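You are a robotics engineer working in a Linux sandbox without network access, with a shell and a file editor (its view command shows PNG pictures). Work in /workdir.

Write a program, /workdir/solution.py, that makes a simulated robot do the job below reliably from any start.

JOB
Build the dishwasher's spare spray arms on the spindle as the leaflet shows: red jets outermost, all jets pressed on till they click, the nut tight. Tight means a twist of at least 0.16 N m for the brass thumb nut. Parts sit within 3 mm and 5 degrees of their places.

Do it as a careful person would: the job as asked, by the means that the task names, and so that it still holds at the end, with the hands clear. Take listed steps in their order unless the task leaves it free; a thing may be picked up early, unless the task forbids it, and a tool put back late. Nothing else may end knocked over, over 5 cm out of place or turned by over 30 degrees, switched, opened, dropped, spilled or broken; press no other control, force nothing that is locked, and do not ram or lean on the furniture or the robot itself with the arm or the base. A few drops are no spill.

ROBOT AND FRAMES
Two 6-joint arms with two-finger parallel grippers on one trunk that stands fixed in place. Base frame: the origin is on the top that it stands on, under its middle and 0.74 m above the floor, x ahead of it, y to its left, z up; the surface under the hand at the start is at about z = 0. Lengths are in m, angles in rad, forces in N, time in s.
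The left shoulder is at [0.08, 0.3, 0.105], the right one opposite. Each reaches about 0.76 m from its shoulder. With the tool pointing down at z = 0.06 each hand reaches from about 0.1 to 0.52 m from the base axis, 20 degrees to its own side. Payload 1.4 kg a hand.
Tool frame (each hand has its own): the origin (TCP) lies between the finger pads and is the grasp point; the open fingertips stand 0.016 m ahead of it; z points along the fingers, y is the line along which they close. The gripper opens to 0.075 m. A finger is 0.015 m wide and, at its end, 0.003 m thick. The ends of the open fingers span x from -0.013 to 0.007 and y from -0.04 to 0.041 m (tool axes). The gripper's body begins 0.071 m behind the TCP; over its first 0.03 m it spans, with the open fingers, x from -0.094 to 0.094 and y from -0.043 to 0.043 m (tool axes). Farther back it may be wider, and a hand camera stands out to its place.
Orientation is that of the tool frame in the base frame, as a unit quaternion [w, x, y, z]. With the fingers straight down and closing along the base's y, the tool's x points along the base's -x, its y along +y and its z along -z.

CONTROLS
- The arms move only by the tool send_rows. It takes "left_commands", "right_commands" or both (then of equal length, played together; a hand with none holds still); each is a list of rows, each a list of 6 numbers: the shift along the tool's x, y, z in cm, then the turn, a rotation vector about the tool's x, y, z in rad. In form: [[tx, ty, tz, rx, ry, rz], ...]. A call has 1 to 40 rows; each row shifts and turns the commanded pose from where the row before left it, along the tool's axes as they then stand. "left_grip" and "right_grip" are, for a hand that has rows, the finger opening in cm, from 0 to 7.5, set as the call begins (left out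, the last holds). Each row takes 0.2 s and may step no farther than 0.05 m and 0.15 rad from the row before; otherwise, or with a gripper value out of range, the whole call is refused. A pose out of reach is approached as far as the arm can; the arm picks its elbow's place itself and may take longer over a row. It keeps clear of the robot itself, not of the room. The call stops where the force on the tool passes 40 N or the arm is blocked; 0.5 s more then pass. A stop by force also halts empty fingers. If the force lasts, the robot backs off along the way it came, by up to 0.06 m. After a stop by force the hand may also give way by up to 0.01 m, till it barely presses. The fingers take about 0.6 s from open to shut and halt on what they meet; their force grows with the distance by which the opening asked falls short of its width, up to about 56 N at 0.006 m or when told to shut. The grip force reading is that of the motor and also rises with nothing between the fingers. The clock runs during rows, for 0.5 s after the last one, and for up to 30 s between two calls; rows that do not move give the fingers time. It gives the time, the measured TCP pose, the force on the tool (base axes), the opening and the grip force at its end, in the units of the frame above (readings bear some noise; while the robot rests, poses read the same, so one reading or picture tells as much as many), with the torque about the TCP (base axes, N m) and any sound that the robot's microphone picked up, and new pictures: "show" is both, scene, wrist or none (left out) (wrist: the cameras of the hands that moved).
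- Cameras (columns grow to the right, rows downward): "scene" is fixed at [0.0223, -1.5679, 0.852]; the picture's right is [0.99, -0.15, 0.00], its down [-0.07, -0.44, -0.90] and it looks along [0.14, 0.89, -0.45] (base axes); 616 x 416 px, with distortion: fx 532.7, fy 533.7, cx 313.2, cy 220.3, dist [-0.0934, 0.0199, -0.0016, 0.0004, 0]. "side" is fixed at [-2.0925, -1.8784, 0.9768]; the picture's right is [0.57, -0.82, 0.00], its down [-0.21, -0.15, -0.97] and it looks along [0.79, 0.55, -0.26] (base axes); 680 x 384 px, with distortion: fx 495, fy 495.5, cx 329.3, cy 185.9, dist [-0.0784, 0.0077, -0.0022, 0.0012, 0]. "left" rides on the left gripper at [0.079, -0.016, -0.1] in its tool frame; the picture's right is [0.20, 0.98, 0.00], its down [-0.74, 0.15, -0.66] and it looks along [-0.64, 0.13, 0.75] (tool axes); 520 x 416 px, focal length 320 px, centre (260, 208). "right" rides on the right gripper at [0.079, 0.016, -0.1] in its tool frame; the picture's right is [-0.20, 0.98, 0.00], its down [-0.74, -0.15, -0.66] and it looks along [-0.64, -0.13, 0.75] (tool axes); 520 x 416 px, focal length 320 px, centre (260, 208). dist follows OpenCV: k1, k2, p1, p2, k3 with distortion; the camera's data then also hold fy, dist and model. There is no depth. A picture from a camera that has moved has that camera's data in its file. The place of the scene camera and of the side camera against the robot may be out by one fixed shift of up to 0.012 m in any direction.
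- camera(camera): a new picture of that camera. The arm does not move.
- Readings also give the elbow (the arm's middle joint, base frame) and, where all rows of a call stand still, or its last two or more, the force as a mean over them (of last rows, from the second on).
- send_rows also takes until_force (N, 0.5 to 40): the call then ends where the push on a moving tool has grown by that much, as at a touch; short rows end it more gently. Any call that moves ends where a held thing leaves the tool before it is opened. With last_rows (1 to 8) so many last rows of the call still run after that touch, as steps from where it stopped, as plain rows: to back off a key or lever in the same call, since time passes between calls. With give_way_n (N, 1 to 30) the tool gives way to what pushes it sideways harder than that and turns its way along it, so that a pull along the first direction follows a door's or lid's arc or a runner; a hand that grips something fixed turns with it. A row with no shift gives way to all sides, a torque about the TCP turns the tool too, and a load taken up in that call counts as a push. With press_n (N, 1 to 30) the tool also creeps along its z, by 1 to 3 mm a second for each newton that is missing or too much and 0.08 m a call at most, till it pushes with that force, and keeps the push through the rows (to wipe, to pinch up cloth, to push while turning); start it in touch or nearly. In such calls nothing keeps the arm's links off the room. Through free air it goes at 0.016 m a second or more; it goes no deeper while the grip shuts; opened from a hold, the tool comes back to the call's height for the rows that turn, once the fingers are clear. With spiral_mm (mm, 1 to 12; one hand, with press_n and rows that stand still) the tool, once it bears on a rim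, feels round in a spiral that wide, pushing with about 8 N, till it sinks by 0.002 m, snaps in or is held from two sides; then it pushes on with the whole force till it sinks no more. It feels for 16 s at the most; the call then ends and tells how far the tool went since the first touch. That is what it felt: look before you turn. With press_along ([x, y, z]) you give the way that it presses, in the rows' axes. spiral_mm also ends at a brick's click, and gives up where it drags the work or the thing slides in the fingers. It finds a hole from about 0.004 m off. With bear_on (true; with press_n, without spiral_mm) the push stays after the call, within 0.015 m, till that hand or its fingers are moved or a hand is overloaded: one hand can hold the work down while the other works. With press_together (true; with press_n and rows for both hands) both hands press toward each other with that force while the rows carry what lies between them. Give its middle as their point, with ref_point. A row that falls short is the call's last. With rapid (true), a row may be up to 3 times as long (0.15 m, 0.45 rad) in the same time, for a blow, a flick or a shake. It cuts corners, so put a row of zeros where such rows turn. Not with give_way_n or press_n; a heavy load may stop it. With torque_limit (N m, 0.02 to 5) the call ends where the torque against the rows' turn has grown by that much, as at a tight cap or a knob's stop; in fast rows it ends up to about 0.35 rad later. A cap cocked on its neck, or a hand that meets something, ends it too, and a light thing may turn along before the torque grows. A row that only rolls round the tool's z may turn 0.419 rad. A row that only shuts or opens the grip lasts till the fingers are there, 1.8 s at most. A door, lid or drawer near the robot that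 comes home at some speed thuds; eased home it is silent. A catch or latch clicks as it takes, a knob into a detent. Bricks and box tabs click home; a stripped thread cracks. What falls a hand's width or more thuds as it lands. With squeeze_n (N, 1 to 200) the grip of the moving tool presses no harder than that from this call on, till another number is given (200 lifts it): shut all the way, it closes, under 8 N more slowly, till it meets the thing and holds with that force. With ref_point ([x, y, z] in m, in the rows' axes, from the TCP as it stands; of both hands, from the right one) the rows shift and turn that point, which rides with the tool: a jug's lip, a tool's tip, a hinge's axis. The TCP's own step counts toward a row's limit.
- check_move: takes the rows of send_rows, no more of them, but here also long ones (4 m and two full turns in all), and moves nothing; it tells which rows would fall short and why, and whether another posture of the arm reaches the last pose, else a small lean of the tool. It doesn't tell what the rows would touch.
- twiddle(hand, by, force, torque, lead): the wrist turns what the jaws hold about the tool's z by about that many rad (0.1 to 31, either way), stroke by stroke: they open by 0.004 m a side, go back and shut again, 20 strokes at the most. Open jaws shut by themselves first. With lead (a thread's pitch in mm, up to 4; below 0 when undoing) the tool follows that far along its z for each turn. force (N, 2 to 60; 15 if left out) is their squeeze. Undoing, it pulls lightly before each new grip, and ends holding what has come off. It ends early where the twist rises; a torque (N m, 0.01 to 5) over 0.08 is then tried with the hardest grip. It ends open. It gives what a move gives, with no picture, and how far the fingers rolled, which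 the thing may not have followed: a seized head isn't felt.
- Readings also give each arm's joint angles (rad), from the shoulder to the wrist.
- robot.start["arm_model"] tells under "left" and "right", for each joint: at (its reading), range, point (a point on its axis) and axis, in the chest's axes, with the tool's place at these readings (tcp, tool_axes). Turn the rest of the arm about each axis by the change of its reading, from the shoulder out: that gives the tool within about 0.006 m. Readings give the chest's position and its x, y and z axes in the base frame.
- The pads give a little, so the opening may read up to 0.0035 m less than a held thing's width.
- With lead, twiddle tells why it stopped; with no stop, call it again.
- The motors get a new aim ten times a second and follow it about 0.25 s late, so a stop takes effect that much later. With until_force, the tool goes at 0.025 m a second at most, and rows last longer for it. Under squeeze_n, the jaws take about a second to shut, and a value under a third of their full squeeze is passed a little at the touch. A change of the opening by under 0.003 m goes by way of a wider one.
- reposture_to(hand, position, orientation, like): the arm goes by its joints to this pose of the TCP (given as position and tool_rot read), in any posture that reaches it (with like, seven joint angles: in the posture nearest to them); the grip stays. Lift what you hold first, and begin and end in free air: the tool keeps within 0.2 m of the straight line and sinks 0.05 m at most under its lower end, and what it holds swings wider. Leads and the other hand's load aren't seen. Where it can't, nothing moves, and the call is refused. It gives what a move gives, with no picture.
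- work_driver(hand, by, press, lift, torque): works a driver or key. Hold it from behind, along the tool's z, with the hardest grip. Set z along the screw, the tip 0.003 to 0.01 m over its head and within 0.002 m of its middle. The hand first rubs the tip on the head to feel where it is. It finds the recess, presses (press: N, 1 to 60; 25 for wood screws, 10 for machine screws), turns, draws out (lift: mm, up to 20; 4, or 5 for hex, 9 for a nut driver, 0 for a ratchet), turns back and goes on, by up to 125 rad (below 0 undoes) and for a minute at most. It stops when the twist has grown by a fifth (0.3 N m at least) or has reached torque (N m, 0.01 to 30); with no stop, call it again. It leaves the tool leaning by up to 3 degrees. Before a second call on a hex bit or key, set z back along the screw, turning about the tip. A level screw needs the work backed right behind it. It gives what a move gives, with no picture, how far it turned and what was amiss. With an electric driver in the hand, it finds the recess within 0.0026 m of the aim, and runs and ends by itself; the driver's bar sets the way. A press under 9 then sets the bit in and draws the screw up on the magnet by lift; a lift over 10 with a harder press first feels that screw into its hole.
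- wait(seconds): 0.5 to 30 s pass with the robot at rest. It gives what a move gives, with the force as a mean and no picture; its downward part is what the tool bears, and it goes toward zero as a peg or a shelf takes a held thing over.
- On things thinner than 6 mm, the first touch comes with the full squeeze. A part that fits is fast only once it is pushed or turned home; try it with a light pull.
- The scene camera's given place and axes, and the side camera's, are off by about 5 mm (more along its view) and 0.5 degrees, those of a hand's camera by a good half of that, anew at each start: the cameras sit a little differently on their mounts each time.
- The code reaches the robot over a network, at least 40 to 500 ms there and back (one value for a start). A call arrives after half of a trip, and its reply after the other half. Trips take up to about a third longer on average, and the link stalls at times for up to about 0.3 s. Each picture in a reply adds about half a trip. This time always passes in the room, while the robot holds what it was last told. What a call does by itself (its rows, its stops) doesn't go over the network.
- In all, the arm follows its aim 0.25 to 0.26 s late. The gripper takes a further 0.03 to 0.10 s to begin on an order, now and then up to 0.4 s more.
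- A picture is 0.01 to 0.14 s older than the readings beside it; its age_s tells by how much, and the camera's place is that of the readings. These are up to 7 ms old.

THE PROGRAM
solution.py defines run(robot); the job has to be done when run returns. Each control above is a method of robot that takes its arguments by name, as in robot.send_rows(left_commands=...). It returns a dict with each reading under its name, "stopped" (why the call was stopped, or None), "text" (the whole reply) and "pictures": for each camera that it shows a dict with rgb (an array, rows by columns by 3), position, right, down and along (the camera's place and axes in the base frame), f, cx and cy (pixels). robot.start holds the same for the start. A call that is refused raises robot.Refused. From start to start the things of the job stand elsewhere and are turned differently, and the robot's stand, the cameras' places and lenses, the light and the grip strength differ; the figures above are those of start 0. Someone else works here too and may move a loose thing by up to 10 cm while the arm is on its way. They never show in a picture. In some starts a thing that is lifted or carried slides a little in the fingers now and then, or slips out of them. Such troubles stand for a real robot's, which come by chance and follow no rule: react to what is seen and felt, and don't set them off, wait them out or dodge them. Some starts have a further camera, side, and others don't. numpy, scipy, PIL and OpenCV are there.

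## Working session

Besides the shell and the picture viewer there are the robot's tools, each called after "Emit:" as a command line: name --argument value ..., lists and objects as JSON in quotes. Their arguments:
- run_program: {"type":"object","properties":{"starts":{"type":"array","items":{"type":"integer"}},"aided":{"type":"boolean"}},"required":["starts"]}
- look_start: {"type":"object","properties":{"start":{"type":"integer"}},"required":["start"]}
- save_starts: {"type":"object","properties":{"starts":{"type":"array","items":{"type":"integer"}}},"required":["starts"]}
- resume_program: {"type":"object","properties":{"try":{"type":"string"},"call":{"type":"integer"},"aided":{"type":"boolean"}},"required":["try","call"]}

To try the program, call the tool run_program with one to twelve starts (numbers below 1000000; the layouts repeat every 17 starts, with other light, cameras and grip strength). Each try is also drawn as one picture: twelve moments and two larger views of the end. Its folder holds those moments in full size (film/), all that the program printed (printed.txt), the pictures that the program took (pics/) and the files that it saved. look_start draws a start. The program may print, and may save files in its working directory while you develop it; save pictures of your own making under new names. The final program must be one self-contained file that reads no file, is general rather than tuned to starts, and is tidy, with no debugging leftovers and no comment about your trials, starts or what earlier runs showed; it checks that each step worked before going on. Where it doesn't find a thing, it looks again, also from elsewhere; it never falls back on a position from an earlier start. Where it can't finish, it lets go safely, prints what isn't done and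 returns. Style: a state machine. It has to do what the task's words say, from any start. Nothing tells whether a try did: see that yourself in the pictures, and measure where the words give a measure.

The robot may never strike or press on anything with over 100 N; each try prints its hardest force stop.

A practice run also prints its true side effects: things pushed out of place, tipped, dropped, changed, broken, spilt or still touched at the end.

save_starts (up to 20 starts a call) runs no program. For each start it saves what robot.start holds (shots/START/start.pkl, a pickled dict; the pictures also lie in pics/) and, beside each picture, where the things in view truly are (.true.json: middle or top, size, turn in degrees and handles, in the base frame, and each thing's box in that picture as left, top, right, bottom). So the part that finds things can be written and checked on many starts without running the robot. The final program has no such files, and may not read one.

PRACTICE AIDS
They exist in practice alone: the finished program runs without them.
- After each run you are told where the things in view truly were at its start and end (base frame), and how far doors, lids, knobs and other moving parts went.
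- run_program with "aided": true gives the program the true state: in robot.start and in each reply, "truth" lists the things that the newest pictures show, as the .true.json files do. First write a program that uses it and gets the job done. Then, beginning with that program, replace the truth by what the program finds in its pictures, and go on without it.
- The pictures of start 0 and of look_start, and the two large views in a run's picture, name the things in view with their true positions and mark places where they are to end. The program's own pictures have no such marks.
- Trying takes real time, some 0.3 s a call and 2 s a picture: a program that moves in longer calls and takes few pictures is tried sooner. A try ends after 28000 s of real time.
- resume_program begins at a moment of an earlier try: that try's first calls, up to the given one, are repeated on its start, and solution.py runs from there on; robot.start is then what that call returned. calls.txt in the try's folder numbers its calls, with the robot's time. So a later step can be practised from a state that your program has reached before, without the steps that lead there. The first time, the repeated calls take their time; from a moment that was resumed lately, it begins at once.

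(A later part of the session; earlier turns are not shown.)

Emit:
run_program --starts '[101,102,103,104,105,106,107,108,109,110,111,112]' --aided false

```text
start 101: the program ran to its end; ended at 1947 s after 681 calls; force stops 0; side effects: none; picture: runs/038_start101/film.png
truly, at the start (base frame, m): slide ring middle [0.455, 0.02, 0.008], turned -131.0 degrees; wide wash arm middle [0.161, 0.242, 0.013], turned 97.0 degrees; spacer bush middle [0.337, -0.216, 0.011], turned -140.0 degrees; thin rinse arm middle [0.183, -0.151, 0.01], turned -87.0 degrees; brass thumb nut middle [0.284, -0.035, 0.011], turned 156.0 degrees; wash jet middle [0.419, 0.23, 0.011], turned -150.0 degrees; wash jet middle [0.442, 0.079, 0.011], turned 38.0 degrees; wash jet middle [0.278, 0.103, 0.011], turned 6.0 degrees; drive jet middle [0.281, 0.191, 0.011], turned -130.0 degrees; drive jet middle [0.434, -0.042, 0.011], turned 73.0 degrees; rinse jet middle [0.328, -0.032, 0.011], turned 2.0 degrees; rinse jet middle [0.478, -0.166, 0.011], turned 170.0 degrees; rinse jet middle [0.307, -0.11, 0.011], turned 103.0 degrees; rinse jet middle [0.387, -0.051, 0.011], turned 19.0 degrees; rack tag middle [0.474, 0.453, 0.02], turned -90.0 degrees; push pin middle [0.409, 0.485, 0.024], turned -90.0 degrees
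truly, at the end (base frame, m): wide wash arm middle [0.389, 0.04, 0.051], turned 89.0 degrees; spacer bush middle [0.389, 0.04, 0.072], turned -148.0 degrees; thin rinse arm middle [0.389, 0.04, 0.09], turned 0.0 degrees; brass thumb nut middle [0.389, 0.04, 0.107], turned -113.0 degrees; wash jet middle [0.39, 0.095, 0.064], turned 61.0 degrees; wash jet middle [0.39, 0.133, 0.064], turned -89.0 degrees; wash jet middle [0.388, -0.053, 0.064], turned 51.0 degrees; wash jet middle [0.388, -0.015, 0.064], turned 126.0 degrees; drive jet middle [0.39, 0.171, 0.064], turned -143.0 degrees; drive jet middle [0.388, -0.091, 0.064], turned -163.0 degrees; rinse jet middle [0.501, 0.04, 0.101], turned -10.0 degrees; rinse jet middle [0.451, 0.04, 0.101], turned 163.0 degrees; face gasket middle [0.179, -0.575, 0.014], turned -90.0 degrees; spray face middle [0.269, -0.57, 0.008], turned -90.0 degrees; rubber bumper middle [0.369, -0.575, 0.016], turned -90.0 degrees; top rail middle [0.369, 0.595, 0.009], turned 0.0 degrees
stopped: stopped in row 9 (right hand): the held thing left the tool; the commanded pose is now the measured one
the wide wash arm has slipped from the fingers
the wide wash arm isn't where it was
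the wide wash arm has shifted in the fingers
the blue wash jet isn't where it was
done
clock 1947.2 cpu 189 calls 681

start 102: the program ran to its end; ended at 1726 s after 618 calls; force stops 0; side effects: none; picture: runs/038_start102/film.png
truly, at the start (base frame, m): slide ring middle [0.399, 0.206, 0.008], turned -128.0 degrees; wide wash arm middle [0.215, 0.001, 0.016], turned 159.0 degrees; spacer bush middle [0.489, -0.436, 0.008], turned 86.0 degrees; thin rinse arm middle [0.17, -0.227, 0.013], turned -94.0 degrees; brass thumb nut middle [0.356, -0.238, 0.011], turned 13.0 degrees; wash jet middle [0.301, 0.184, 0.011], turned 164.0 degrees; wash jet middle [0.439, 0.008, 0.011], turned -169.0 degrees; wash jet middle [0.426, -0.176, 0.011], turned 172.0 degrees; drive jet middle [0.472, 0.143, 0.011], turned 143.0 degrees; drive jet middle [0.421, -0.125, 0.011], turned -151.0 degrees; rinse jet middle [0.299, -0.452, 0.011], turned 18.0 degrees; rinse jet middle [0.331, -0.417, 0.011], turned 180.0 degrees; rinse jet middle [0.282, -0.39, 0.011], turned -10.0 degrees; rack tag middle [0.424, 0.303, 0.02], turned -90.0 degrees; push pin middle [0.359, 0.335, 0.024], turned -90.0 degrees; rack tag middle [0.424, 0.345, 0.02], turned -90.0 degrees
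truly, at the end (base frame, m): slide ring middle [0.339, -0.11, 0.034], turned 165.0 degrees; wide wash arm middle [0.339, -0.11, 0.051], turned 90.0 degrees; spacer bush middle [0.339, -0.11, 0.072], turned 131.0 degrees; thin rinse arm middle [0.339, -0.11, 0.09], turned 180.0 degrees; brass thumb nut middle [0.339, -0.11, 0.107], turned 149.0 degrees; wash jet middle [0.338, -0.017, 0.064], turned 99.0 degrees; wash jet middle [0.339, -0.165, 0.064], turned -164.0 degrees; wash jet middle [0.338, -0.055, 0.064], turned -152.0 degrees; wash jet middle [0.339, -0.203, 0.064], turned -19.0 degrees; drive jet middle [0.338, 0.021, 0.064], turned -12.0 degrees; drive jet middle [0.34, -0.241, 0.064], turned -125.0 degrees; rinse jet middle [0.451, -0.11, 0.101], turned 45.0 degrees; rinse jet middle [0.277, -0.11, 0.101], turned -43.0 degrees; rinse jet middle [0.227, -0.11, 0.101], turned 147.0 degrees; rinse jet middle [0.401, -0.11, 0.101], turned 17.0 degrees; push pin middle [0.259, 0.335, 0.024], turned -90.0 degrees
the brass thumb nut isn't where it was
the yellow rinse jet doesn't lie as it seemed to
done
clock 1725.5 cpu 161 calls 618

start 103: the program ran to its end; ended at 2165 s after 774 calls; force stops 0; side effects: none; picture: runs/038_start103/film.png
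truly, at the start (base frame, m): slide ring middle [0.35, -0.193, 0.008], turned 31.0 degrees; wide wash arm middle [0.197, -0.044, 0.016], turned 119.0 degrees; spacer bush middle [0.502, -0.186, 0.011], turned -18.0 degrees; thin rinse arm middle [0.181, -0.409, 0.012], turned -102.0 degrees; brass thumb nut middle [0.361, -0.512, 0.011], turned -32.0 degrees; wash jet middle [0.329, 0.062, 0.011], turned -154.0 degrees; wash jet middle [0.32, -0.247, 0.011], turned 25.0 degrees; wash jet middle [0.403, -0.12, 0.011], turned 174.0 degrees; drive jet middle [0.388, -0.031, 0.011], turned 39.0 degrees; rinse jet middle [0.279, -0.361, 0.011], turned 45.0 degrees; rinse jet middle [0.405, -0.388, 0.011], turned -57.0 degrees; rinse jet middle [0.489, -0.278, 0.011], turned 124.0 degrees; rinse jet middle [0.259, -0.593, 0.011], turned -22.0 degrees; top rail middle [0.369, 0.295, 0.009], turned 0.0 degrees; top rail middle [0.369, 0.243, 0.009], turned 0.0 degrees; push pin middle [0.409, 0.185, 0.024], turned -90.0 degrees
truly, at the end (base frame, m): slide ring middle [0.389, -0.26, 0.034], turned -50.0 degrees; wide wash arm middle [0.389, -0.26, 0.051], turned 90.0 degrees; spacer bush middle [0.389, -0.26, 0.072], turned -70.0 degrees; thin rinse arm middle [0.389, -0.26, 0.09], turned 0.0 degrees; brass thumb nut middle [0.389, -0.26, 0.107], turned 46.0 degrees; wash jet middle [0.389, -0.353, 0.064], turned 122.0 degrees; wash jet middle [0.389, -0.315, 0.064], turned 148.0 degrees; drive jet middle [0.389, -0.391, 0.064], turned -97.0 degrees; rinse jet middle [0.451, -0.26, 0.101], turned 74.0 degrees; rinse jet middle [0.277, -0.26, 0.101], turned -26.0 degrees; rinse jet middle [0.501, -0.26, 0.101], turned 30.0 degrees; rinse jet middle [0.327, -0.26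, 0.101], turned 31.0 degrees; shot glass rack middle [0.369, 0.47, 0.033], turned -90.0 degrees; top rail middle [0.369, 0.295, 0.009], turned 0.0 degrees; long divider middle [0.369, 0.645, 0.03], turned 0.0 degrees; top rail middle [0.369, 0.243, 0.009], turned 0.0 degrees
the yellow rinse jet isn't where it was
the blue wash jet isn't where it was
the blue wash jet didn't click
the blue wash jet didn't click
the blue wash jet didn't click
the blue wash jet didn't click
the yellow rinse jet didn't click
done
clock 2164.9 cpu 174 calls 774

start 104: the program ran to its end; ended at 1909 s after 642 calls; force stops 0; side effects: none; picture: runs/038_start104/film.png
truly, at the start (base frame, m): slide ring middle [0.374, 0.252, 0.008], turned -118.0 degrees; wide wash arm middle [0.445, 0.428, 0.016], turned 173.0 degrees; spacer bush middle [0.433, -0.227, 0.011], turned -17.0 degrees; thin rinse arm middle [0.201, -0.09, 0.012], turned 96.0 degrees; brass thumb nut middle [0.327, -0.233, 0.011], turned 11.0 degrees; wash jet middle [0.401, 0.196, 0.011], turned -42.0 degrees; wash jet middle [0.361, 0.14, 0.011], turned 42.0 degrees; wash jet middle [0.308, 0.05, 0.011], turned 54.0 degrees; wash jet middle [0.446, 0.109, 0.011], turned 113.0 degrees; drive jet middle [0.346, 0.196, 0.011], turned -116.0 degrees; drive jet middle [0.44, 0.152, 0.011], turned 49.0 degrees; rinse jet middle [0.463, -0.269, 0.008], turned 4.0 degrees; rinse jet middle [0.512, 0.105, 0.011], turned 124.0 degrees; rack tag middle [0.474, 0.503, 0.02], turned -90.0 degrees; rubber bumper middle [0.369, -0.525, 0.016], turned -90.0 degrees; rack tag middle [0.474, 0.545, 0.02], turned -90.0 degrees
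truly, at the end (base frame, m): slide ring middle [0.389, 0.09, 0.034], turned -116.0 degrees; wide wash arm middle [0.389, 0.09, 0.051], turned 89.0 degrees; thin rinse arm middle [0.389, 0.09, 0.09], turned 180.0 degrees; brass thumb nut middle [0.389, 0.09, 0.107], turned 108.0 degrees; wash jet middle [0.389, 0.145, 0.064], turned -97.0 degrees; wash jet middle [0.39, 0.183, 0.064], turned 0.0 degrees; drive jet middle [0.387, -0.041, 0.064], turned 170.0 degrees; drive jet middle [0.39, 0.221, 0.064], turned -49.0 degrees; rinse jet middle [0.451, 0.09, 0.101], turned 153.0 degrees; rinse jet middle [0.501, 0.09, 0.101], turned 169.0 degrees; face gasket middle [0.179, -0.525, 0.014], turned -90.0 degrees; spray face middle [0.269, -0.52, 0.008], turned -90.0 degrees; rubber bumper middle [0.369, -0.525, 0.016], turned -90.0 degrees; push pin middle [0.409, 0.535, 0.024], turned -90.0 degrees; top rail middle [0.369, 0.593, 0.009], turned 0.0 degrees; top rail middle [0.369, 0.645, 0.009], turned 0.0 degrees
the slide ring isn't where it was
done
clock 1908.9 cpu 181 calls 642

start 105: the program ran to its end; ended at 2007 s after 617 calls; force stops 0; side effects: none; picture: runs/038_start105/film.png
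truly, at the start (base frame, m): slide ring middle [0.439, 0.276, 0.008], turned -148.0 degrees; wide wash arm middle [0.248, 0.124, 0.016], turned 97.0 degrees; spacer bush middle [0.368, -0.24, 0.011], turned -87.0 degrees; thin rinse arm middle [0.408, -0.423, 0.01], turned 3.0 degrees; brass thumb nut middle [0.3, -0.169, 0.011], turned 55.0 degrees; wash jet middle [0.369, 0.266, 0.011], turned 86.0 degrees; wash jet middle [0.113, -0.061, 0.008], turned -30.0 degrees; wash jet middle [0.348, -0.181, 0.011], turned -9.0 degrees; wash jet middle [0.071, 0.053, 0.008], turned -123.0 degrees; drive jet middle [0.468, 0.207, 0.011], turned 15.0 degrees; rack tag middle [0.424, 0.353, 0.02], turned -90.0 degrees; push pin middle [0.359, 0.385, 0.024], turned -90.0 degrees; rack tag middle [0.424, 0.395, 0.02], turned -90.0 degrees; top rail middle [0.319, 0.443, 0.009], turned 0.0 degrees; top rail middle [0.319, 0.495, 0.009], turned 0.0 degrees; spray arm set leaflet middle [0.586, -0.06, 0.133], turned -90.0 degrees
truly, at the end (base frame, m): slide ring middle [0.339, -0.06, 0.034], turned 159.0 degrees; wide wash arm middle [0.339, -0.06, 0.051], turned 88.0 degrees; spacer bush middle [0.339, -0.06, 0.072], turned 13.0 degrees; thin rinse arm middle [0.339, -0.06, 0.09], turned 0.0 degrees; brass thumb nut middle [0.339, -0.06, 0.107], turned 130.0 degrees; wash jet middle [0.342, 0.033, 0.064], turned -5.0 degrees; wash jet middle [0.337, -0.115, 0.064], turned -9.0 degrees; wash jet middle [0.341, -0.005, 0.064], turned 95.0 degrees; drive jet middle [0.343, 0.071, 0.064], turned -83.0 degrees; rinse jet middle [0.277, -0.06, 0.101], turned -148.0 degrees; rinse jet middle [0.451, -0.06, 0.101], turned 68.0 degrees; top rail middle [0.319, 0.443, 0.009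], turned 0.0 degrees; top rail middle [0.319, 0.495, 0.009], turned 0.0 degrees; spray face middle [0.219, -0.67, 0.008], turned -90.0 degrees; face gasket middle [0.129, -0.675, 0.014], turned -90.0 degrees; rack tag middle [0.424, 0.395, 0.02], turned -90.0 degrees
the spacer bush isn't where it was
stopped: the fingers lost the nut
done
clock 2006.4 cpu 190 calls 617

start 106: the program ran to its end; ended at 2510 s after 764 calls; force stops 0; side effects: none; picture: runs/038_start106/film.png
truly, at the start (base frame, m): slide ring middle [0.331, 0.377, 0.008], turned -8.0 degrees; wide wash arm middle [0.257, 0.211, 0.016], turned -89.0 degrees; spacer bush middle [0.281, -0.046, 0.011], turned -75.0 degrees; thin rinse arm middle [0.209, -0.202, 0.013], turned -179.0 degrees; brass thumb nut middle [0.424, -0.134, 0.011], turned -92.0 degrees; wash jet middle [0.376, 0.096, 0.011], turned 116.0 degrees; wash jet middle [0.346, -0.011, 0.011], turned -49.0 degrees; wash jet middle [0.304, 0.03, 0.011], turned 176.0 degrees; wash jet middle [0.415, 0.367, 0.011], turned 32.0 degrees; drive jet middle [0.417, 0.229, 0.011], turned -61.0 degrees; drive jet middle [0.448, -0.061, 0.011], turned 9.0 degrees; rinse jet middle [0.491, 0.052, 0.011], turned -12.0 degrees; rinse jet middle [0.336, -0.26, 0.011], turned 174.0 degrees; rinse jet middle [0.364, 0.146, 0.011], turned 63.0 degrees; rinse jet middle [0.38, -0.075, 0.011], turned 167.0 degrees; rack tag middle [0.474, 0.453, 0.02], turned -90.0 degrees
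truly, at the end (base frame, m): slide ring middle [0.389, 0.04, 0.034], turned -144.0 degrees; wide wash arm middle [0.389, 0.04, 0.051], turned -90.0 degrees; spacer bush middle [0.389, 0.04, 0.072], turned -122.0 degrees; thin rinse arm middle [0.389, 0.04, 0.09], turned 0.0 degrees; brass thumb nut middle [0.389, 0.04, 0.107], turned -131.0 degrees; wash jet middle [0.389, -0.053, 0.064], turned 145.0 degrees; wash jet middle [0.389, 0.133, 0.064], turned 10.0 degrees; wash jet middle [0.389, -0.015, 0.064], turned -169.0 degrees; wash jet middle [0.389, 0.095, 0.064], turned -59.0 degrees; drive jet middle [0.389, 0.171, 0.064], turned 160.0 degrees; drive jet middle [0.389, -0.091, 0.064], turned 90.0 degrees; rinse jet middle [0.327, 0.04, 0.101], turned 83.0 degrees; rinse jet middle [0.277, 0.041, 0.101], turned 179.0 degrees; rinse jet middle [0.451, 0.039, 0.101], turned -38.0 degrees; rinse jet middle [0.501, 0.039, 0.101], turned -152.0 degrees; push pin middle [0.259, 0.485, 0.024], turned -90.0 degrees
the thin rinse arm doesn't slide down
the thin rinse arm doesn't slide down
done
clock 2509.9 cpu 184 calls 764

start 107: the program ran to its end; ended at 2051 s after 663 calls; force stops 0; side effects: none; picture: runs/038_start107/film.png
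truly, at the start (base frame, m): slide ring middle [0.215, 0.15, 0.008], turned 71.0 degrees; wide wash arm middle [0.335, 0.284, 0.016], turned -176.0 degrees; spacer bush middle [0.489, -0.037, 0.011], turned 107.0 degrees; thin rinse arm middle [0.23, -0.111, 0.013], turned -101.0 degrees; brass thumb nut middle [0.302, -0.294, 0.011], turned 164.0 degrees; wash jet middle [0.342, 0.085, 0.011], turned -20.0 degrees; wash jet middle [0.462, -0.195, 0.011], turned 81.0 degrees; wash jet middle [0.347, 0.136, 0.011], turned 1.0 degrees; wash jet middle [0.38, -0.005, 0.011], turned -73.0 degrees; drive jet middle [0.433, 0.088, 0.011], turned -47.0 degrees; drive jet middle [0.299, 0.064, 0.011], turned 124.0 degrees; rinse jet middle [0.317, -0.426, 0.008], turned 29.0 degrees; push pin middle [0.409, 0.385, 0.024], turned -90.0 degrees; push pin middle [0.359, 0.385, 0.024], turned -90.0 degrees; rack tag middle [0.474, 0.353, 0.02], turned -90.0 degrees; push pin middle [0.309, 0.385, 0.024], turned -90.0 degrees
truly, at the end (base frame, m): slide ring middle [0.389, -0.06, 0.034], turned 50.0 degrees; wide wash arm middle [0.389, -0.06, 0.051], turned 90.0 degrees; spacer bush middle [0.389, -0.06, 0.072], turned 60.0 degrees; thin rinse arm middle [0.389, -0.06, 0.09], turned -180.0 degrees; brass thumb nut middle [0.389, -0.06, 0.107], turned -108.0 degrees; wash jet middle [0.389, -0.005, 0.064], turned -102.0 degrees; wash jet middle [0.389, -0.115, 0.064], turned 171.0 degrees; wash jet middle [0.389, 0.033, 0.064], turned -29.0 degrees; wash jet middle [0.389, -0.153, 0.064], turned 11.0 degrees; drive jet middle [0.389, 0.071, 0.064], turned 1.0 degrees; drive jet middle [0.389, -0.191, 0.064], turned 125.0 degrees; rinse jet middle [0.277, -0.061,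 0.101], turned 58.0 degrees; push pin middle [0.259, 0.385, 0.024], turned -90.0 degrees; push pin middle [0.309, 0.385, 0.024], turned -90.0 degrees; push pin middle [0.359, 0.385, 0.024], turned -90.0 degrees; top rail middle [0.369, 0.443, 0.009], turned 0.0 degrees
the slide ring isn't where it was
done
clock 2050.7 cpu 162 calls 663

start 108: the program ran to its end; ended at 2065 s after 707 calls; force stops 0; side effects: none; picture: runs/038_start108/film.png
truly, at the start (base frame, m): slide ring middle [0.326, 0.078, 0.008], turned -149.0 degrees; wide wash arm middle [0.256, -0.036, 0.016], turned 87.0 degrees; spacer bush middle [0.506, -0.249, 0.011], turned -103.0 degrees; thin rinse arm middle [0.17, -0.495, 0.012], turned -111.0 degrees; brass thumb nut middle [0.55, -0.564, 0.008], turned 133.0 degrees; wash jet middle [0.097, -0.112, 0.008], turned -25.0 degrees; wash jet middle [0.157, -0.196, 0.008], turned -81.0 degrees; wash jet middle [0.291, -0.296, 0.011], turned 83.0 degrees; wash jet middle [0.54, 0.052, 0.008], turned 154.0 degrees; drive jet middle [0.455, -0.219, 0.011], turned 115.0 degrees; rinse jet middle [0.287, -0.382, 0.011], turned -40.0 degrees; rinse jet middle [0.428, -0.593, 0.011], turned 28.0 degrees; rinse jet middle [0.406, -0.505, 0.011], turned 45.0 degrees; rinse jet middle [0.202, -0.334, 0.008], turned -85.0 degrees; top rail middle [0.369, 0.295, 0.009], turned 0.0 degrees; top rail middle [0.369, 0.243, 0.009], turned 0.0 degrees
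truly, at the end (base frame, m): slide ring middle [0.389, -0.26, 0.034], turned 132.0 degrees; wide wash arm middle [0.389, -0.26, 0.051], turned 91.0 degrees; spacer bush middle [0.389, -0.26, 0.072], turned -45.0 degrees; thin rinse arm middle [0.389, -0.26, 0.09], turned 0.0 degrees; brass thumb nut middle [0.389, -0.26, 0.107], turned -159.0 degrees; wash jet middle [0.389, -0.315, 0.064], turned -163.0 degrees; wash jet middle [0.39, -0.353, 0.064], turned -162.0 degrees; wash jet middle [0.388, -0.205, 0.064], turned -141.0 degrees; wash jet middle [0.388, -0.167, 0.064], turned 97.0 degrees; drive jet middle [0.39, -0.391, 0.064], turned 16.0 degrees; rinse jet middle [0.451, -0.259, 0.101], turned -50.0 degrees; rinse jet middle [0.501, -0.259, 0.101], turned 55.0 degrees; rinse jet middle [0.327, -0.26, 0.101], turned 76.0 degrees; rinse jet middle [0.277, -0.26, 0.101], turned -9.0 degrees; shot glass rack middle [0.369, 0.47, 0.033], turned -90.0 degrees; long divider middle [0.369, 0.645, 0.03], turned 0.0 degrees
the blue wash jet didn't click
the blue wash jet didn't click
the blue wash jet didn't click
the blue wash jet didn't click
the yellow rinse jet didn't click
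done
clock 2065.0 cpu 138 calls 707

start 109: the program ran to its end; ended at 1986 s after 661 calls; force stops 0; side effects: none; picture: runs/038_start109/film.png
truly, at the start (base frame, m): wide wash arm middle [0.272, 0.207, 0.016], turned -91.0 degrees; spacer bush middle [0.453, 0.038, 0.011], turned 87.0 degrees; thin rinse arm middle [0.179, -0.183, 0.01], turned 83.0 degrees; brass thumb nut middle [0.346, -0.183, 0.011], turned 103.0 degrees; wash jet middle [0.354, 0.397, 0.008], turned 36.0 degrees; wash jet middle [0.411, 0.385, 0.011], turned -75.0 degrees; wash jet middle [0.468, 0.223, 0.011], turned 13.0 degrees; wash jet middle [0.412, 0.317, 0.011], turned -11.0 degrees; drive jet middle [0.369, 0.191, 0.011], turned -172.0 degrees; drive jet middle [0.159, 0.206, 0.008], turned 126.0 degrees; rinse jet middle [0.417, -0.085, 0.011], turned -53.0 degrees; rinse jet middle [0.376, -0.015, 0.011], turned 54.0 degrees; rinse jet middle [0.358, 0.097, 0.011], turned 117.0 degrees; rack tag middle [0.474, 0.453, 0.02], turned -90.0 degrees; push pin middle [0.409, 0.485, 0.024], turned -90.0 degrees; push pin middle [0.359, 0.485, 0.024], turned -90.0 degrees
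truly, at the end (base frame, m): wide wash arm middle [0.389, 0.04, 0.051], turned -91.0 degrees; spacer bush middle [0.389, 0.04, 0.072], turned 27.0 degrees; thin rinse arm middle [0.389, 0.04, 0.09], turned -180.0 degrees; brass thumb nut middle [0.389, 0.04, 0.107], turned 164.0 degrees; wash jet middle [0.391, 0.133, 0.064], turned 27.0 degrees; wash jet middle [0.387, -0.053, 0.064], turned -110.0 degrees; wash jet middle [0.388, -0.015, 0.064], turned -75.0 degrees; drive jet middle [0.386, -0.091, 0.064], turned -164.0 degrees; drive jet middle [0.392, 0.171, 0.064], turned 27.0 degrees; rinse jet middle [0.327, 0.04, 0.101], turned 18.0 degrees; rinse jet middle [0.451, 0.041, 0.101], turned 56.0 degrees; rinse jet middle [0.277, 0.04, 0.101], turned 154.0 degrees; rinse jet middle [0.501, 0.041, 0.101], turned 141.0 degrees; face gasket middle [0.179, -0.575, 0.014], turned -90.0 degrees; spray face middle [0.269, -0.57, 0.008], turned -90.0 degrees; push pin middle [0.359, 0.485, 0.024], turned -90.0 degrees
the yellow rinse jet didn't click
done
clock 1986.1 cpu 172 calls 661

start 110: the program ran to its end; ended at 2084 s after 748 calls; force stops 0; side effects: none; picture: runs/038_start110/film.png
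truly, at the start (base frame, m): slide ring middle [0.502, -0.012, 0.008], turned -77.0 degrees; wide wash arm middle [0.185, 0.0, 0.015], turned -66.0 degrees; spacer bush middle [0.359, -0.258, 0.011], turned -64.0 degrees; thin rinse arm middle [0.252, -0.365, 0.013], turned 91.0 degrees; brass thumb nut middle [0.401, -0.336, 0.011], turned -117.0 degrees; wash jet middle [0.454, -0.209, 0.011], turned 125.0 degrees; wash jet middle [0.434, -0.259, 0.011], turned 98.0 degrees; wash jet middle [0.468, -0.158, 0.011], turned 98.0 degrees; wash jet middle [0.301, -0.153, 0.011], turned -157.0 degrees; drive jet middle [0.501, 0.084, 0.011], turned 171.0 degrees; rinse jet middle [0.369, -0.401, 0.011], turned 105.0 degrees; rinse jet middle [0.207, -0.414, 0.009], turned 126.0 degrees; rinse jet middle [0.457, -0.044, 0.011], turned 67.0 degrees; rinse jet middle [0.354, -0.503, 0.011], turned 41.0 degrees; push pin middle [0.409, 0.285, 0.024], turned -90.0 degrees; push pin middle [0.359, 0.285, 0.024], turned -90.0 degrees
truly, at the end (base frame, m): slide ring middle [0.389, -0.16, 0.034], turned -76.0 degrees; wide wash arm middle [0.389, -0.16, 0.051], turned -91.0 degrees; spacer bush middle [0.389, -0.16, 0.072], turned -33.0 degrees; thin rinse arm middle [0.389, -0.16, 0.09], turned -180.0 degrees; brass thumb nut middle [0.389, -0.16, 0.107], turned -147.0 degrees; wash jet middle [0.388, -0.215, 0.064], turned -14.0 degrees; wash jet middle [0.387, -0.253, 0.064], turned -171.0 degrees; wash jet middle [0.39, -0.105, 0.064], turned -165.0 degrees; wash jet middle [0.391, -0.067, 0.064], turned -122.0 degrees; drive jet middle [0.387, -0.291, 0.064], turned -117.0 degrees; drive jet middle [0.392, -0.029, 0.064], turned 118.0 degrees; rinse jet middle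 [0.277, -0.161, 0.101], turned 131.0 degrees; rinse jet middle [0.501, -0.159, 0.101], turned -169.0 degrees; rinse jet middle [0.451, -0.16, 0.101], turned 69.0 degrees; rinse jet middle [0.327, -0.161, 0.101], turned 76.0 degrees; push pin middle [0.259, 0.285, 0.024], turned -90.0 degrees
the blue wash jet isn't where it was
the blue wash jet didn't click
done
clock 2084.4 cpu 209 calls 748

start 111: the program ran to its end; ended at 1796 s after 611 calls; force stops 0; side effects: none; picture: runs/038_start111/film.png
truly, at the start (base frame, m): slide ring middle [0.454, 0.255, 0.008], turned 77.0 degrees; wide wash arm middle [0.14, 0.075, 0.013], turned -96.0 degrees; spacer bush middle [0.503, -0.366, 0.011], turned 35.0 degrees; thin rinse arm middle [0.508, -0.31, 0.013], turned -177.0 degrees; brass thumb nut middle [0.297, -0.047, 0.011], turned -104.0 degrees; wash jet middle [0.317, 0.088, 0.011], turned -45.0 degrees; wash jet middle [0.505, 0.083, 0.011], turned 117.0 degrees; wash jet middle [0.527, 0.22, 0.01], turned 12.0 degrees; wash jet middle [0.507, -0.084, 0.011], turned -112.0 degrees; drive jet middle [0.382, 0.014, 0.011], turned 24.0 degrees; drive jet middle [0.5, -0.126, 0.011], turned 40.0 degrees; rinse jet middle [0.367, -0.237, 0.011], turned 134.0 degrees; rinse jet middle [0.34, -0.171, 0.011], turned -174.0 degrees; rinse jet middle [0.231, -0.303, 0.011], turned 158.0 degrees; rinse jet middle [0.169, -0.264, 0.008], turned -123.0 degrees; push pin middle [0.409, 0.385, 0.024], turned -90.0 degrees
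truly, at the end (base frame, m): slide ring middle [0.389, -0.06, 0.034], turned 59.0 degrees; wide wash arm middle [0.389, -0.06, 0.051], turned -91.0 degrees; spacer bush middle [0.389, -0.06, 0.072], turned 133.0 degrees; thin rinse arm middle [0.389, -0.06, 0.09], turned -180.0 degrees; brass thumb nut middle [0.389, -0.06, 0.107], turned -67.0 degrees; wash jet middle [0.387, -0.153, 0.064], turned -30.0 degrees; wash jet middle [0.39, -0.005, 0.064], turned 65.0 degrees; wash jet middle [0.391, 0.033, 0.064], turned 158.0 degrees; wash jet middle [0.388, -0.115, 0.064], turned -80.0 degrees; drive jet middle [0.392, 0.071, 0.064], turned -11.0 degrees; drive jet middle [0.387, -0.191, 0.064], turned 55.0 degrees; rinse jet middle [0.501, -0.059, 0.101], turned 75.0 degrees; rinse jet middle [0.451, -0.06, 0.101], turned -176.0 degrees; rinse jet middle [0.327, -0.06, 0.101], turned -159.0 degrees; rinse jet middle [0.277, -0.061, 0.101], turned -93.0 degrees; push pin middle [0.259, 0.385, 0.024], turned -90.0 degrees
the slide ring isn't where it was
done
clock 1796.1 cpu 153 calls 611

start 112: the program ran to its end; ended at 2133 s after 810 calls; force stops 0; side effects: none; picture: runs/038_start112/film.png
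truly, at the start (base frame, m): slide ring middle [0.388, 0.088, 0.008], turned 34.0 degrees; wide wash arm middle [0.185, 0.033, 0.015], turned 127.0 degrees; spacer bush middle [0.455, -0.157, 0.011], turned 171.0 degrees; thin rinse arm middle [0.253, -0.25, 0.013], turned -170.0 degrees; brass thumb nut middle [0.329, -0.502, 0.011], turned -18.0 degrees; wash jet middle [0.504, -0.253, 0.011], turned -161.0 degrees; wash jet middle [0.368, -0.044, 0.011], turned -120.0 degrees; drive jet middle [0.42, -0.231, 0.011], turned 155.0 degrees; drive jet middle [0.488, 0.163, 0.011], turned -93.0 degrees; rinse jet middle [0.331, -0.182, 0.011], turned 120.0 degrees; rinse jet middle [0.44, -0.301, 0.011], turned -178.0 degrees; rinse jet middle [0.273, -0.485, 0.011], turned 9.0 degrees; rinse jet middle [0.399, -0.492, 0.011], turned -155.0 degrees; push pin middle [0.409, 0.285, 0.024], turned -90.0 degrees; push pin middle [0.359, 0.285, 0.024], turned -90.0 degrees; rack tag middle [0.474, 0.295, 0.02], turned -90.0 degrees
truly, at the end (base frame, m): wide wash arm middle [0.389, -0.16, 0.051], turned 54.0 degrees; spacer bush middle [0.455, -0.157, 0.011], turned 171.0 degrees; thin rinse arm middle [0.336, 0.072, 0.013], turned -92.0 degrees; brass thumb nut middle [0.329, -0.502, 0.011], turned -18.0 degrees; wash jet middle [0.357, -0.205, 0.064], turned -71.0 degrees; wash jet middle [0.411, 0.01, 0.011], turned 167.0 degrees; drive jet middle [0.488, 0.163, 0.011], turned -93.0 degrees; rinse jet middle [0.44, -0.301, 0.011], turned -178.0 degrees; rinse jet middle [0.273, -0.485, 0.011], turned 9.0 degrees; rinse jet middle [0.399, -0.492, 0.011], turned -155.0 degrees; push pin middle [0.259, 0.285, 0.024], turned -90.0 degrees; push pin middle [0.309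, 0.285, 0.024], turned -90.0 degrees; top rail middle [0.369, 0.395, 0.009], turned 0.0 degrees; top rail middle [0.369, 0.343, 0.009], turned 0.0 degrees; shot glass rack middle [0.369, 0.57, 0.033], turned -90.0 degrees; push pin middle [0.359, 0.285, 0.024], turned -90.0 degrees
the wide wash arm isn't where it was
the blue wash jet didn't click
the blue wash jet didn't click
the blue wash jet didn't click
the blue wash jet didn't click
the blue wash jet didn't click
the blue wash jet didn't click
the blue wash jet didn't click
the blue wash jet didn't click
the blue wash jet didn't click
the blue wash jet didn't click
the blue wash jet didn't click
the blue wash jet didn't click
the blue wash jet didn't click
the blue wash jet didn't click
can't go on: too many tries at pressing
not done: blue wash jet, red drive jet, spacer bush, thin rinse arm, yellow rinse jet, brass thumb nut, tightening the nut
clock 2133.1 cpu 162 calls 810
```

```bash
cd /workdir; grep -v settle runs/038_start112/log.txt | grep -n -v "^      look" | cut -c1-210 | sed -n 20,150p
```

```text
25:      held #118 shift [-0.1  0.2 -0. ] foot [ 0.1 -0.  19.6] w 16.6 
26:#118 t=279 cpu=62 PUT_DOWN
28:#122 t=290 cpu=63 CHOOSE
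29:   plan red drive jet right cost 0.9 tilt 0.15 open 32 at [ 419.5 -230.3   18.1] yaw 330 -> [288.3  21.6   3. ] aside
30:#122 t=290 cpu=69 FETCH
32:    
33:#127 t=312 cpu=70 GRASP
34:      held #131 shift [-0.9  0.1 -1. ] foot [ 1.5  0.1 21.5] w 16.8 
35:#131 t=324 cpu=71 CARRY
37:      held #136 shift [-0.  -0.1 -0.1] foot [ 1.5  0.  21.4] w 16.8 
38:#136 t=338 cpu=72 PUT_DOWN
40:#141 t=353 cpu=73 CHOOSE
41:   plan thin rinse arm right cost 0.7 tilt 0.30 open 46 at [ 253.1 -249.1   22.9] yaw 10 -> [338.3  71.6   3. ] aside
42:#141 t=353 cpu=80 FETCH
44:    
45:#146 t=371 cpu=81 GRASP
46:      held #150 shift [0.4 0.2 0.6] foot [ 2.6  0.2 21.1] w 31.3 
47:#150 t=383 cpu=81 CARRY
49:      held #155 shift [0.  0.1 0.1] foot [ 2.6  0.3 21.1] w 31.3 
50:#155 t=397 cpu=82 PUT_DOWN
52:#160 t=412 cpu=82 CHOOSE
53:   plan yellow rinse jet right cost 1.8 tilt 0.60 open 28 at [ 331.1 -182.    18.2] yaw 22 -> [263.3 146.6   3. ] aside
54:#160 t=412 cpu=90 FETCH
56:    
57:#165 t=431 cpu=91 GRASP
58:      held #169 shift [0.3 0.  0.2] foot [ 6.8  0.  20.9] w 12.0 
59:#169 t=443 cpu=91 CARRY
61:      held #174 shift [0.1 0.2 0.1] foot [ 6.9  0.2 21. ] w 12.0 
62:#174 t=454 cpu=92 PUT_DOWN
64:#179 t=469 cpu=92 CHOOSE
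65:   plan wide wash arm right cost 0.4 tilt 0.30 open 58 at [184.4  33.   28.4] yaw 127 -> [ 388.6 -159.7   38. ] 
66:#179 t=469 cpu=96 FETCH
68:!!! the wide wash arm isn't where it was
69:    
70:#184 t=482 cpu=97 CHOOSE
71:   plan wide wash arm right cost 0.4 tilt 0.15 open 58 at [137.  14.  28.] yaw 132 -> [ 388.6 -159.6   38. ] 
72:#184 t=482 cpu=99 FETCH
74:    
75:#189 t=492 cpu=99 GRASP
76:      held #193 shift [ 1.8 -0.1  2.1] foot [ 4.7 -0.1 27.1] w 43.3 
77:#193 t=504 cpu=100 CARRY
79:      held #199 shift [-0.2  0.4 -0.4] foot [ 4.5  0.2 26.7] w 43.3 
80:      goal shift [0.1 1.9 0.8] 
81:#199 t=519 cpu=101 THREAD
82:#207 t=551 cpu=101 CHECK_STACK
84:#208 t=551 cpu=101 CHOOSE
85:   plan blue wash jet right cost 0.6 tilt 0.15 open 32 at [235.4  97.2  18. ] yaw 60 -> [ 384.9 -252.4   56. ] 
86:#208 t=551 cpu=104 FETCH
88:    
89:#213 t=568 cpu=106 GRASP
90:      held #217 shift [-0.3  0.2 -0.3] foot [ 1.3  0.2 21.1] w 16.4 
91:#217 t=580 cpu=106 CARRY
93:      held #222 shift [-0.   0.  -0.1] foot [ 1.3  0.2 21.1] w 16.4 
94:      goal shift [-1.1  0.5  0.3] 
95:#222 t=593 cpu=107 PRESS
96:      #227 HEARD snap STOP None
97:#227 t=610 cpu=107 LEAVE_JET
99:#232 t=618 cpu=108 CHOOSE
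100:   plan blue wash jet right cost 0.7 tilt 0.45 open 32 at [469.  -24.1  18. ] yaw 15 -> [ 389.1 -104.3   56. ] 
101:#232 t=618 cpu=110 FETCH
103:    
104:#236 t=631 cpu=111 GRASP
105:      held #241 shift None foot [ 3.9  0.  21.5] w 16.2 
106:#241 t=647 cpu=111 CARRY
108:      held #247 shift [0.2 0.3 0.4] foot [ 4.1  0.3 21.9] w 16.2 
109:      goal shift [ 0.4 -0.2 -0.2] 
110:#247 t=662 cpu=112 PRESS
111:!!! the blue wash jet didn't click
112:#272 t=732 cpu=112 CARRY
114:      held #277 shift [ 0. -0.  0.] foot [ 4.1  0.2 21.9] w 16.1 
115:      goal shift [1.3 0.  0.2] 
116:#277 t=740 cpu=113 PRESS
117:!!! the blue wash jet didn't click
118:#302 t=810 cpu=113 FIND_SPOT
119:#302 t=810 cpu=113 CARRY
121:      held #307 shift [-0.   0.1  0. ] foot [ 4.1  0.4 21.9] w 16.1 
122:#307 t=820 cpu=114 PUT_DOWN
124:#311 t=832 cpu=115 CHOOSE
125:   plan blue wash jet right cost 0.6 tilt 0.15 open 32 at [ 237.8 -102.8   18. ] yaw 52 -> [ 388.  -213.9   56. ] 
126:#311 t=832 cpu=118 FETCH
128:    
129:#316 t=844 cpu=119 GRASP
130:      held #320 shift [-0.3 -0.  -0.3] foot [ 0.2 -0.  21.1] w 16.3 
131:#320 t=856 cpu=119 CARRY
133:      held #325 shift [-0.  0. -0.] foot [ 0.2 -0.  21. ] w 16.3 
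134:      goal shift [-1.   0.  -0.1] 
135:#325 t=867 cpu=120 PRESS
136:      #330 HEARD snap STOP None
137:#330 t=884 cpu=120 LEAVE_JET
139:#335 t=892 cpu=120 CHOOSE
140:   plan blue wash jet right cost 0.8 tilt 0.45 open 32 at [ 503.3 -252.1   18. ] yaw 52 -> [ 393.4 -104.1   56. ] 
141:#335 t=892 cpu=122 FETCH
143:    
144:#339 t=903 cpu=123 GRASP
145:      held #343 shift [0.2 0.3 0.2] foot [ 6.1  0.3 22.7] w 16.0 
146:#343 t=916 cpu=123 CARRY
148:      held #348 shift [ 0. -0.  0.] foot [ 6.1  0.3 22.8] w 16.0 
149:      goal shift [-1.1  0.1 -0.3] 
150:#348 t=926 cpu=124 PRESS
151:!!! the blue wash jet didn't click
152:#372 t=992 cpu=124 CARRY
154:      held #378 shift [-0.1  0.1 -0.1] foot [ 6.1  0.4 22.7] w 16.0 
155:      goal shift [ 1.7 -1.  -0.5] 
156:#378 t=1004 cpu=125 PRESS
157:!!! the blue wash jet didn't click
158:#403 t=1073 cpu=126 FIND_SPOT
159:#403 t=1073 cpu=126 CARRY
161:      held #408 shift [-0.1 -0.2 -0.2] foot [ 5.9  0.2 22.5] w 16.0 
162:#408 t=1083 cpu=127 PUT_DOWN
164:#413 t=1098 cpu=128 CHOOSE
165:   plan blue wash jet right cost 0.6 tilt 0.15 open 32 at [ 238.2 -102.    18. ] yaw 52 -> [ 394.9 -104.4   56. ] 
166:#413 t=1098 cpu=130 FETCH
168:    
169:#418 t=1110 cpu=131 GRASP
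170:      held #422 shift [-0.4  0.1 -0.5] foot [ 0.7  0.1 21.3] w 16.8 
171:#422 t=1122 cpu=131 CARRY
173:      held #427 shift [-0. -0. -0.] foot [ 0.7  0.  21.2] w 16.8 
174:      goal shift [ 4.2 -0.6  0.7] 
175:#427 t=1132 cpu=132 PRESS
176:!!! the blue wash jet didn't click
177:#452 t=1202 cpu=132 CARRY
179:      held #458 shift [-0.  0. -0.] foot [ 0.7  0.  21.2] w 16.8 
180:      goal shift [0. 0. 0.] 
181:#458 t=1214 cpu=133 PRESS
182:!!! the blue wash jet didn't click
183:#483 t=1284 cpu=134 FIND_SPOT
184:#483 t=1284 cpu=134 CARRY
186:      held #488 shift [-0.  0. -0.] foot [ 0.7  0.  21.2] w 16.4 
187:#488 t=1294 cpu=134 PUT_DOWN
189:#492 t=1305 cpu=135 CHOOSE
190:   plan blue wash jet right cost 0.6 tilt 0.15 open 32 at [ 236.9 -102.7   18. ] yaw 52 -> [ 394.9 -104.4   56. ] 
```

```bash
cd /workdir; cat dev/ev_press.py; cat dev/tr.py; cat dev/pic.py
```

```text
import sys,re,numpy as np,pickle
np.set_printoptions(precision=1,suppress=True,linewidth=200)
V=lambda s:np.array([float(x) for x in s.split()])
for f in sys.argv[1:]:
    txt=open(f+'/log.txt').read()
    for m in re.finditer(r'held #(\d+) shift (.*?) foot .*true-believed \[(.*?)\] tilt (\d+).*\n\s+goal shift \[(.*?)\] true-goal \[(.*?)\]\n#(\d+) .*PRESS\n((?:[ !].*\n)*)',txt):
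        e=V(m[3])-V(m[6]); fail="didn't click" in m[8]; h=re.search(r'#(\d+) HEARD snap',m[8]); s=re.findall(r'settle #(\d+)',m[8])
        k=int(h[1])-int(s[0]) if h and s else -1
        p=re.findall(r'plan (\w+) .*? (left|right) cost .*? tilt (\S+)',txt[:m.start()])[-1]
        if fail or k>4: print(f[-7:],m[1],p,'FAIL' if fail else 'late %d'%k,'err',e,'held',V(m[3]),'tilt',m[4],'goal shift',V(m[5]),'true-goal',V(m[6]))
"""python3 dev/tr.py run a b : believed tool pose, force, ... for each call"""
import sys; sys.path.insert(0,'dev')
from runs import *
np.set_printoptions(precision=1,suppress=True,linewidth=200)
f=sys.argv[1]; log=pickle.load(open(f+'/calls.pkl','rb')); GL={g[0]:g for g in pickle.load(open(f+'/glides.pkl','rb'))}
for a,b in zip(map(int,sys.argv[2::2]),map(int,sys.argv[3::2])):
  j=job_at(f,a); H={h.side:h for h in j.hands}; print('--')
  for n in range(a,b+1):
    name,kw,d=log[n]
    if not isinstance(d,dict): print(n,name,d); continue
    if name=='camera':
        print(n,'camera'); continue
    side=[k.split('_')[0] for k in kw if k.endswith('commands')]; side=side[0] if side else kw.get('hand'); h=H[side]; h.read(d)
    p,R=h.planned(h.joints); aim=''
    if n in GL: aim=h.planned(GL[n][5])[0]*1e3
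    print(n,kw.get(side+'_commands'),'p',p*1e3,'aim',aim,'F',np.array(d[side+'_contact_force']),'T',np.array(d[side+'_wrist_torque'])*100,'w %.1f'%(d[side+'_width']*1e3),'g',d[side+'_gripper_force'],d.get('heard') or '',(d.get('stopped') or '')[:60])
"""python3 dev/pic.py run cols scale call...  -> /tmp/m.png ; the pictures of these call numbers"""
import sys,glob,os,pickle,cv2,numpy as np
def paths(f):
    log=pickle.load(open(f+'/calls.pkl','rb')); P=sorted((p for p in glob.glob(f+'/pics/*.png') if '/000_' not in p),key=lambda p:int(os.path.basename(p).split('_')[0])); N=[n for n,(a,b,d) in enumerate(log) if n and isinstance(d,dict) for _ in (d.get('pictures') or {})]
    return dict(zip(N,P))
if __name__=='__main__':
    f,cols,sc=sys.argv[1],int(sys.argv[2]),float(sys.argv[3]); P=paths(f); ims=[]
    crop=os.environ.get('CROP')
    for n in map(int,sys.argv[4:]):
        im=cv2.imread(P[n])
        if crop: x0,y0,x1,y1=map(int,crop.split(',')); im=im[y0:y1,x0:x1]
        im=cv2.resize(im,None,fx=sc,fy=sc,interpolation=cv2.INTER_CUBIC if sc>1 else cv2.INTER_AREA); cv2.putText(im,str(n),(3,14),0,.5,(0,255,255),1); ims.append(im)
    while len(ims)%cols: ims.append(0*ims[0])
    cv2.imwrite('/tmp/m.png',np.vstack([np.hstack(ims[i:i+cols]) for i in range(0,len(ims),cols)]))
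```

```bash
cd /workdir; python3 dev/tr.py runs/038_start112 427 452 | cut -c1-200; python3 dev/pic.py runs/038_start112 3 1 247 277 348 427 458 499; cat dev/runs.py; grep -n "PRESS\|look #" runs/038_start112/log.txt | sed -n 12,40p | cut -c1-220
```

```text
--
427 camera
428 17 p [ 398.2 -105.4   91.7] aim [ 398.7 -106.    88.8] F [-2.9 -1.3 -1. ] T [-4.  0. -1.] w 16.8 g 54.0  
429 15 p [ 399.1 -106.4   87.8] aim [ 398.7 -106.    88.8] F [-3.4 -1.8 -0.6] T [-2. -4.  0.] w 16.8 g 54.0  
430 12 p [ 399.7 -106.    81. ] aim [ 398.7 -106.    75.8] F [1.2 0.6 3.9] T [-6.  7.  1.] w 16.8 g 53.3  
431 8 p [ 399.8 -106.1   80.6] aim [ 398.7 -106.    71.8] F [-1.   0.1  3.3] T [-1.  4.  2.] w 16.8 g 53.5  
432 8 p [ 400.4 -105.8   80.3] aim [ 398.7 -106.    67.8] F [0.4 0.7 5.8] T [-4.  4.  0.] w 16.8 g 54.0  
433 8 p [ 400.9 -105.5   79.9] aim [ 398.7 -106.    63.8] F [ 0.  -0.4  7.5] T [-1.  6.  3.] w 16.8 g 53.9  
434 14 p [ 401.9 -106.1   81.9] aim [ 398.7 -106.    80.8] F [-2.1 -0.9  0.5] T [ -4. -10.  -2.] w 16.8 g 54.1  
435 8 p [ 401.2 -103.8   81.3] aim [ 399.3 -101.1   80.8] F [-3.8 -2.3 -1.4] T [-3. -2.  4.] w 16.8 g 54.0  
436 10 p [ 401.6 -107.2   81.4] aim [ 398.1 -111.    80.8] F [-1.1  0.4  1. ] T [ 3. -6. -5.] w 16.8 g 54.0  
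437 8 p [ 400.8 -105.7   81.6] aim [ 398.7 -106.    79.8] F [-0.8 -1.5  1.2] T [3. 2. 2.] w 16.8 g 54.7  
438 10 p [ 401.5 -106.2   80.6] aim [ 398.7 -106.    71.8] F [1.2 0.6 3.9] T [-5.  3. -3.] w 16.8 g 53.7  
439 10 p [ 401.4 -105.3   79.9] aim [ 398.7 -106.    63.8] F [1.  1.1 8.9] T [-5.  8.  4.] w 16.8 g 54.1  
440 13 p [ 402.1 -105.6   81.4] aim [ 398.7 -106.    79.8] F [-1.5 -1.3  0.2] T [ 1. -8.  0.] w 16.8 g 54.5  
441 10 p [ 400.8 -100.8   81.5] aim [399.7 -98.1  79.8] F [-3.  -2.4 -0.6] T [-4. -2.  6.] w 16.8 g 53.9  
442 13 p [ 402.  -106.9   81.2] aim [ 397.8 -114.    79.8] F [2.2 3.1 3. ] T [ 1. -8. -6.] w 16.8 g 53.6  
443 10 p [ 401.2 -105.    81.7] aim [ 398.7 -106.    79.8] F [-0.6 -2.4  0.7] T [7. 0. 1.] w 16.8 g 54.0  
444 11 p [ 401.5 -105.4   80.2] aim [ 398.7 -106.    69.8] F [-0.6 -0.8  5.3] T [-3.  6.  1.] w 16.8 g 54.4  
445 10 p [ 402.2 -105.6   79.8] aim [ 398.7 -106.    61.8] F [-1.9 -0.9  6.8] T [-3.  2.  2.] w 16.8 g 53.7  
446 9 p [ 403.  -105.2   79.1] aim [ 398.7 -106.    55.8] F [-2.8 -0.5  9.3] T [-8.  4. -1.] w 16.8 g 54.2  
447 13 p [ 404.2 -105.7   80.1] aim [ 398.7 -106.    69.8] F [-3.6 -2.5  2.7] T [-2. -9.  3.] w 16.8 g 54.0  
448 9 p [ 403.8 -105.9   80.6] aim [ 398.7 -106.    77.8] F [-3.5 -2.6  0.3] T [ -2. -11.   0.] w 16.8 g 53.5  
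449 7 p [ 401.8 -106.7   82.4] aim [ 398.7 -106.    81.8] F [-4.  -2.3 -0.2] T [-1. -3.  2.] w 16.8 g 54.2  
450 7 p [ 400.1 -106.    83.1] aim [ 398.7 -106.    85.8] F [-3.2 -2.7 -2. ] T [ 1. -9. -1.] w 16.8 g 53.6  
451 7 p [ 399.4 -107.5   84.7] aim [ 398.7 -106.    89.8] F [-3.1 -1.3 -2.8] T [ -1. -10.   1.] w 16.8 g 54.0  
452 5 p [ 400.2 -106.6   97. ] aim [ 398.7 -106.   101.8] F [-0.4  0.  -1.5] T [ 1. -9.  2.] w 16.8 g 53.6  
"""helpers to read a dev run: shots with truth, saved jobs"""
import sys; sys.path.insert(0,'dev')
from data import *
import json,io,re
KN={'slide ring':S.RING,'wide wash arm':S.WIDE,'spacer bush':S.BUSH,'thin rinse arm':S.THIN,'brass thumb nut':S.NUT,'wash jet':S.BLUE,'drive jet':S.RED,'rinse jet':S.YELLOW}
_K={k.name:k for k in S.PARTS+(S.SPINDLE,*S.ON_SIDE.values(),*S.UPTURNED.values())}
class U(pickle.Unpickler):
    def persistent_load(s,p): return _K[p[1]] if p[0]=='kind' else getattr(S,p[1],S.Job)
def job_at(f,n=None):
    L=sorted(glob.glob(f+'/job_*.pkl')); p=L[-1] if n is None else max([x for x in L if int(x[-7:-4])<=n],default=L[0])
    j=U(io.BytesIO(pickle.load(open(p,'rb')))).load()
    for w in j.window.values(): w.clear=np.unpackbits(w.clear).reshape(416,520).astype(np.float32)
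    return j
def states(f):
    return [(int(m[1]),m[2]) for m in (re.match(r'#(\d+) t=\d+ cpu=\d+ (\w+)',l) for l in open(f+'/log.txt')) if m]
def pictures(f,hands):
    """yields call number, state, shot, truth, path"""
    log=pickle.load(open(f+'/calls.pkl','rb')); st=states(f); H={h.side:h for h in hands}
    P=sorted((p for p in glob.glob(f+'/pics/*.png') if '/000_' not in p),key=lambda p:int(os.path.basename(p).split('_')[0])); i=0
    links=pickle.load(open(f+'/links.pkl','rb')) if os.path.exists(f+'/links.pkl') else {}
    W={}
    for n,(name,kw,d) in enumerate(log):
        if isinstance(d,dict): W.update({k:v for k,v in d.items() if k.endswith('_width')})
        if n==0 or not isinstance(d,dict): continue
        for side,pic in (d.get('pictures') or {}).items():
            p=P[i]; i+=1; assert side in p,(p,n)
            h=H[side]; ax=h.picture_axes(pic)@h.mount[1].T; seed=np.array(d[side+'_joint angles'])[h.chain.used] if side+'_joint angles' in d else h.joints
            q=h.chain.inverse(pic['position']-ax@h.mount[0],ax,seed)[0]; h.joints=q
            s=S.Shot(h,cv2.imread(p)[...,::-1].copy(),links.get(n,q+h.bending(q)),W[side+'_width'],pic['f'],np.array([259.5,207.5])).locate(); s.q=q
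            yield n,([x for k,x in st if k<n] or [''])[-1],s,d.get('truth',[]),p
74:      look #160 spindle [] arms [] new [('thin rinse arm', array([335.1,  71.4,  23. ]))]
79:      look #165 spindle [] arms [] new []
87:      look #174 spindle [] arms [] new []
91:      look #179 spindle [] arms [] new [('yellow rinse jet', array([261.3, 148.3,  18. ]))]
96:      look #184 spindle [] arms [] new [('wide wash arm', array([137.,  14.,  28.]))]
103:      look #189 spindle [] arms [] new []
111:      look #199 spindle [(array([0.3, 2.2]), 0.8)] arms [] new []
120:      look #208 spindle [(array([0.2, 1.7]), 0.83)] arms [('wide', 87.7, [])] new []
125:      look #213 spindle [] arms [] new []
133:      look #222 spindle [] arms [('wide', 89.6, [])] new []
136:#222 t=593 cpu=107 PRESS
140:      look #232 spindle [(array([0.1, 1.1]), 0.73)] arms [('wide', 89.5, [])] new []
145:      look #236 spindle [] arms [] new []
153:      look #247 spindle [(array([0.1, 0.3]), 0.9)] arms [] new []
156:#247 t=662 cpu=112 PRESS
161:      look #277 spindle [(array([-0.3,  0.6]), 0.89)] arms [] new []
164:#277 t=740 cpu=113 PRESS
170:      look #307 spindle [] arms [] new []
174:      look #311 spindle [] arms [] new [('blue wash jet', array([ 237.8, -102.8,   18. ]))]
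179:      look #316 spindle [] arms [] new []
187:      look #325 spindle [] arms [('wide', 85.7, [])] new []
190:#325 t=867 cpu=120 PRESS
194:      look #335 spindle [(array([-0.2,  0.4]), 0.78)] arms [('wide', 84.7, [])] new []
199:      look #339 spindle [] arms [] new []
207:      look #348 spindle [(array([-0.2,  0. ]), 0.76)] arms [('wide', 83.1, [])] new []
210:#348 t=926 cpu=124 PRESS
215:      look #378 spindle [(array([ 0.3, -0.8]), 0.82)] arms [] new []
218:#378 t=1004 cpu=125 PRESS
224:      look #408 spindle [] arms [] new []Traceback (most recent call last):
  File "/workdir/dev/pic.py", line 10, in <module>
    im=cv2.imread(P[n])
                  ~^^^
KeyError: 499
```

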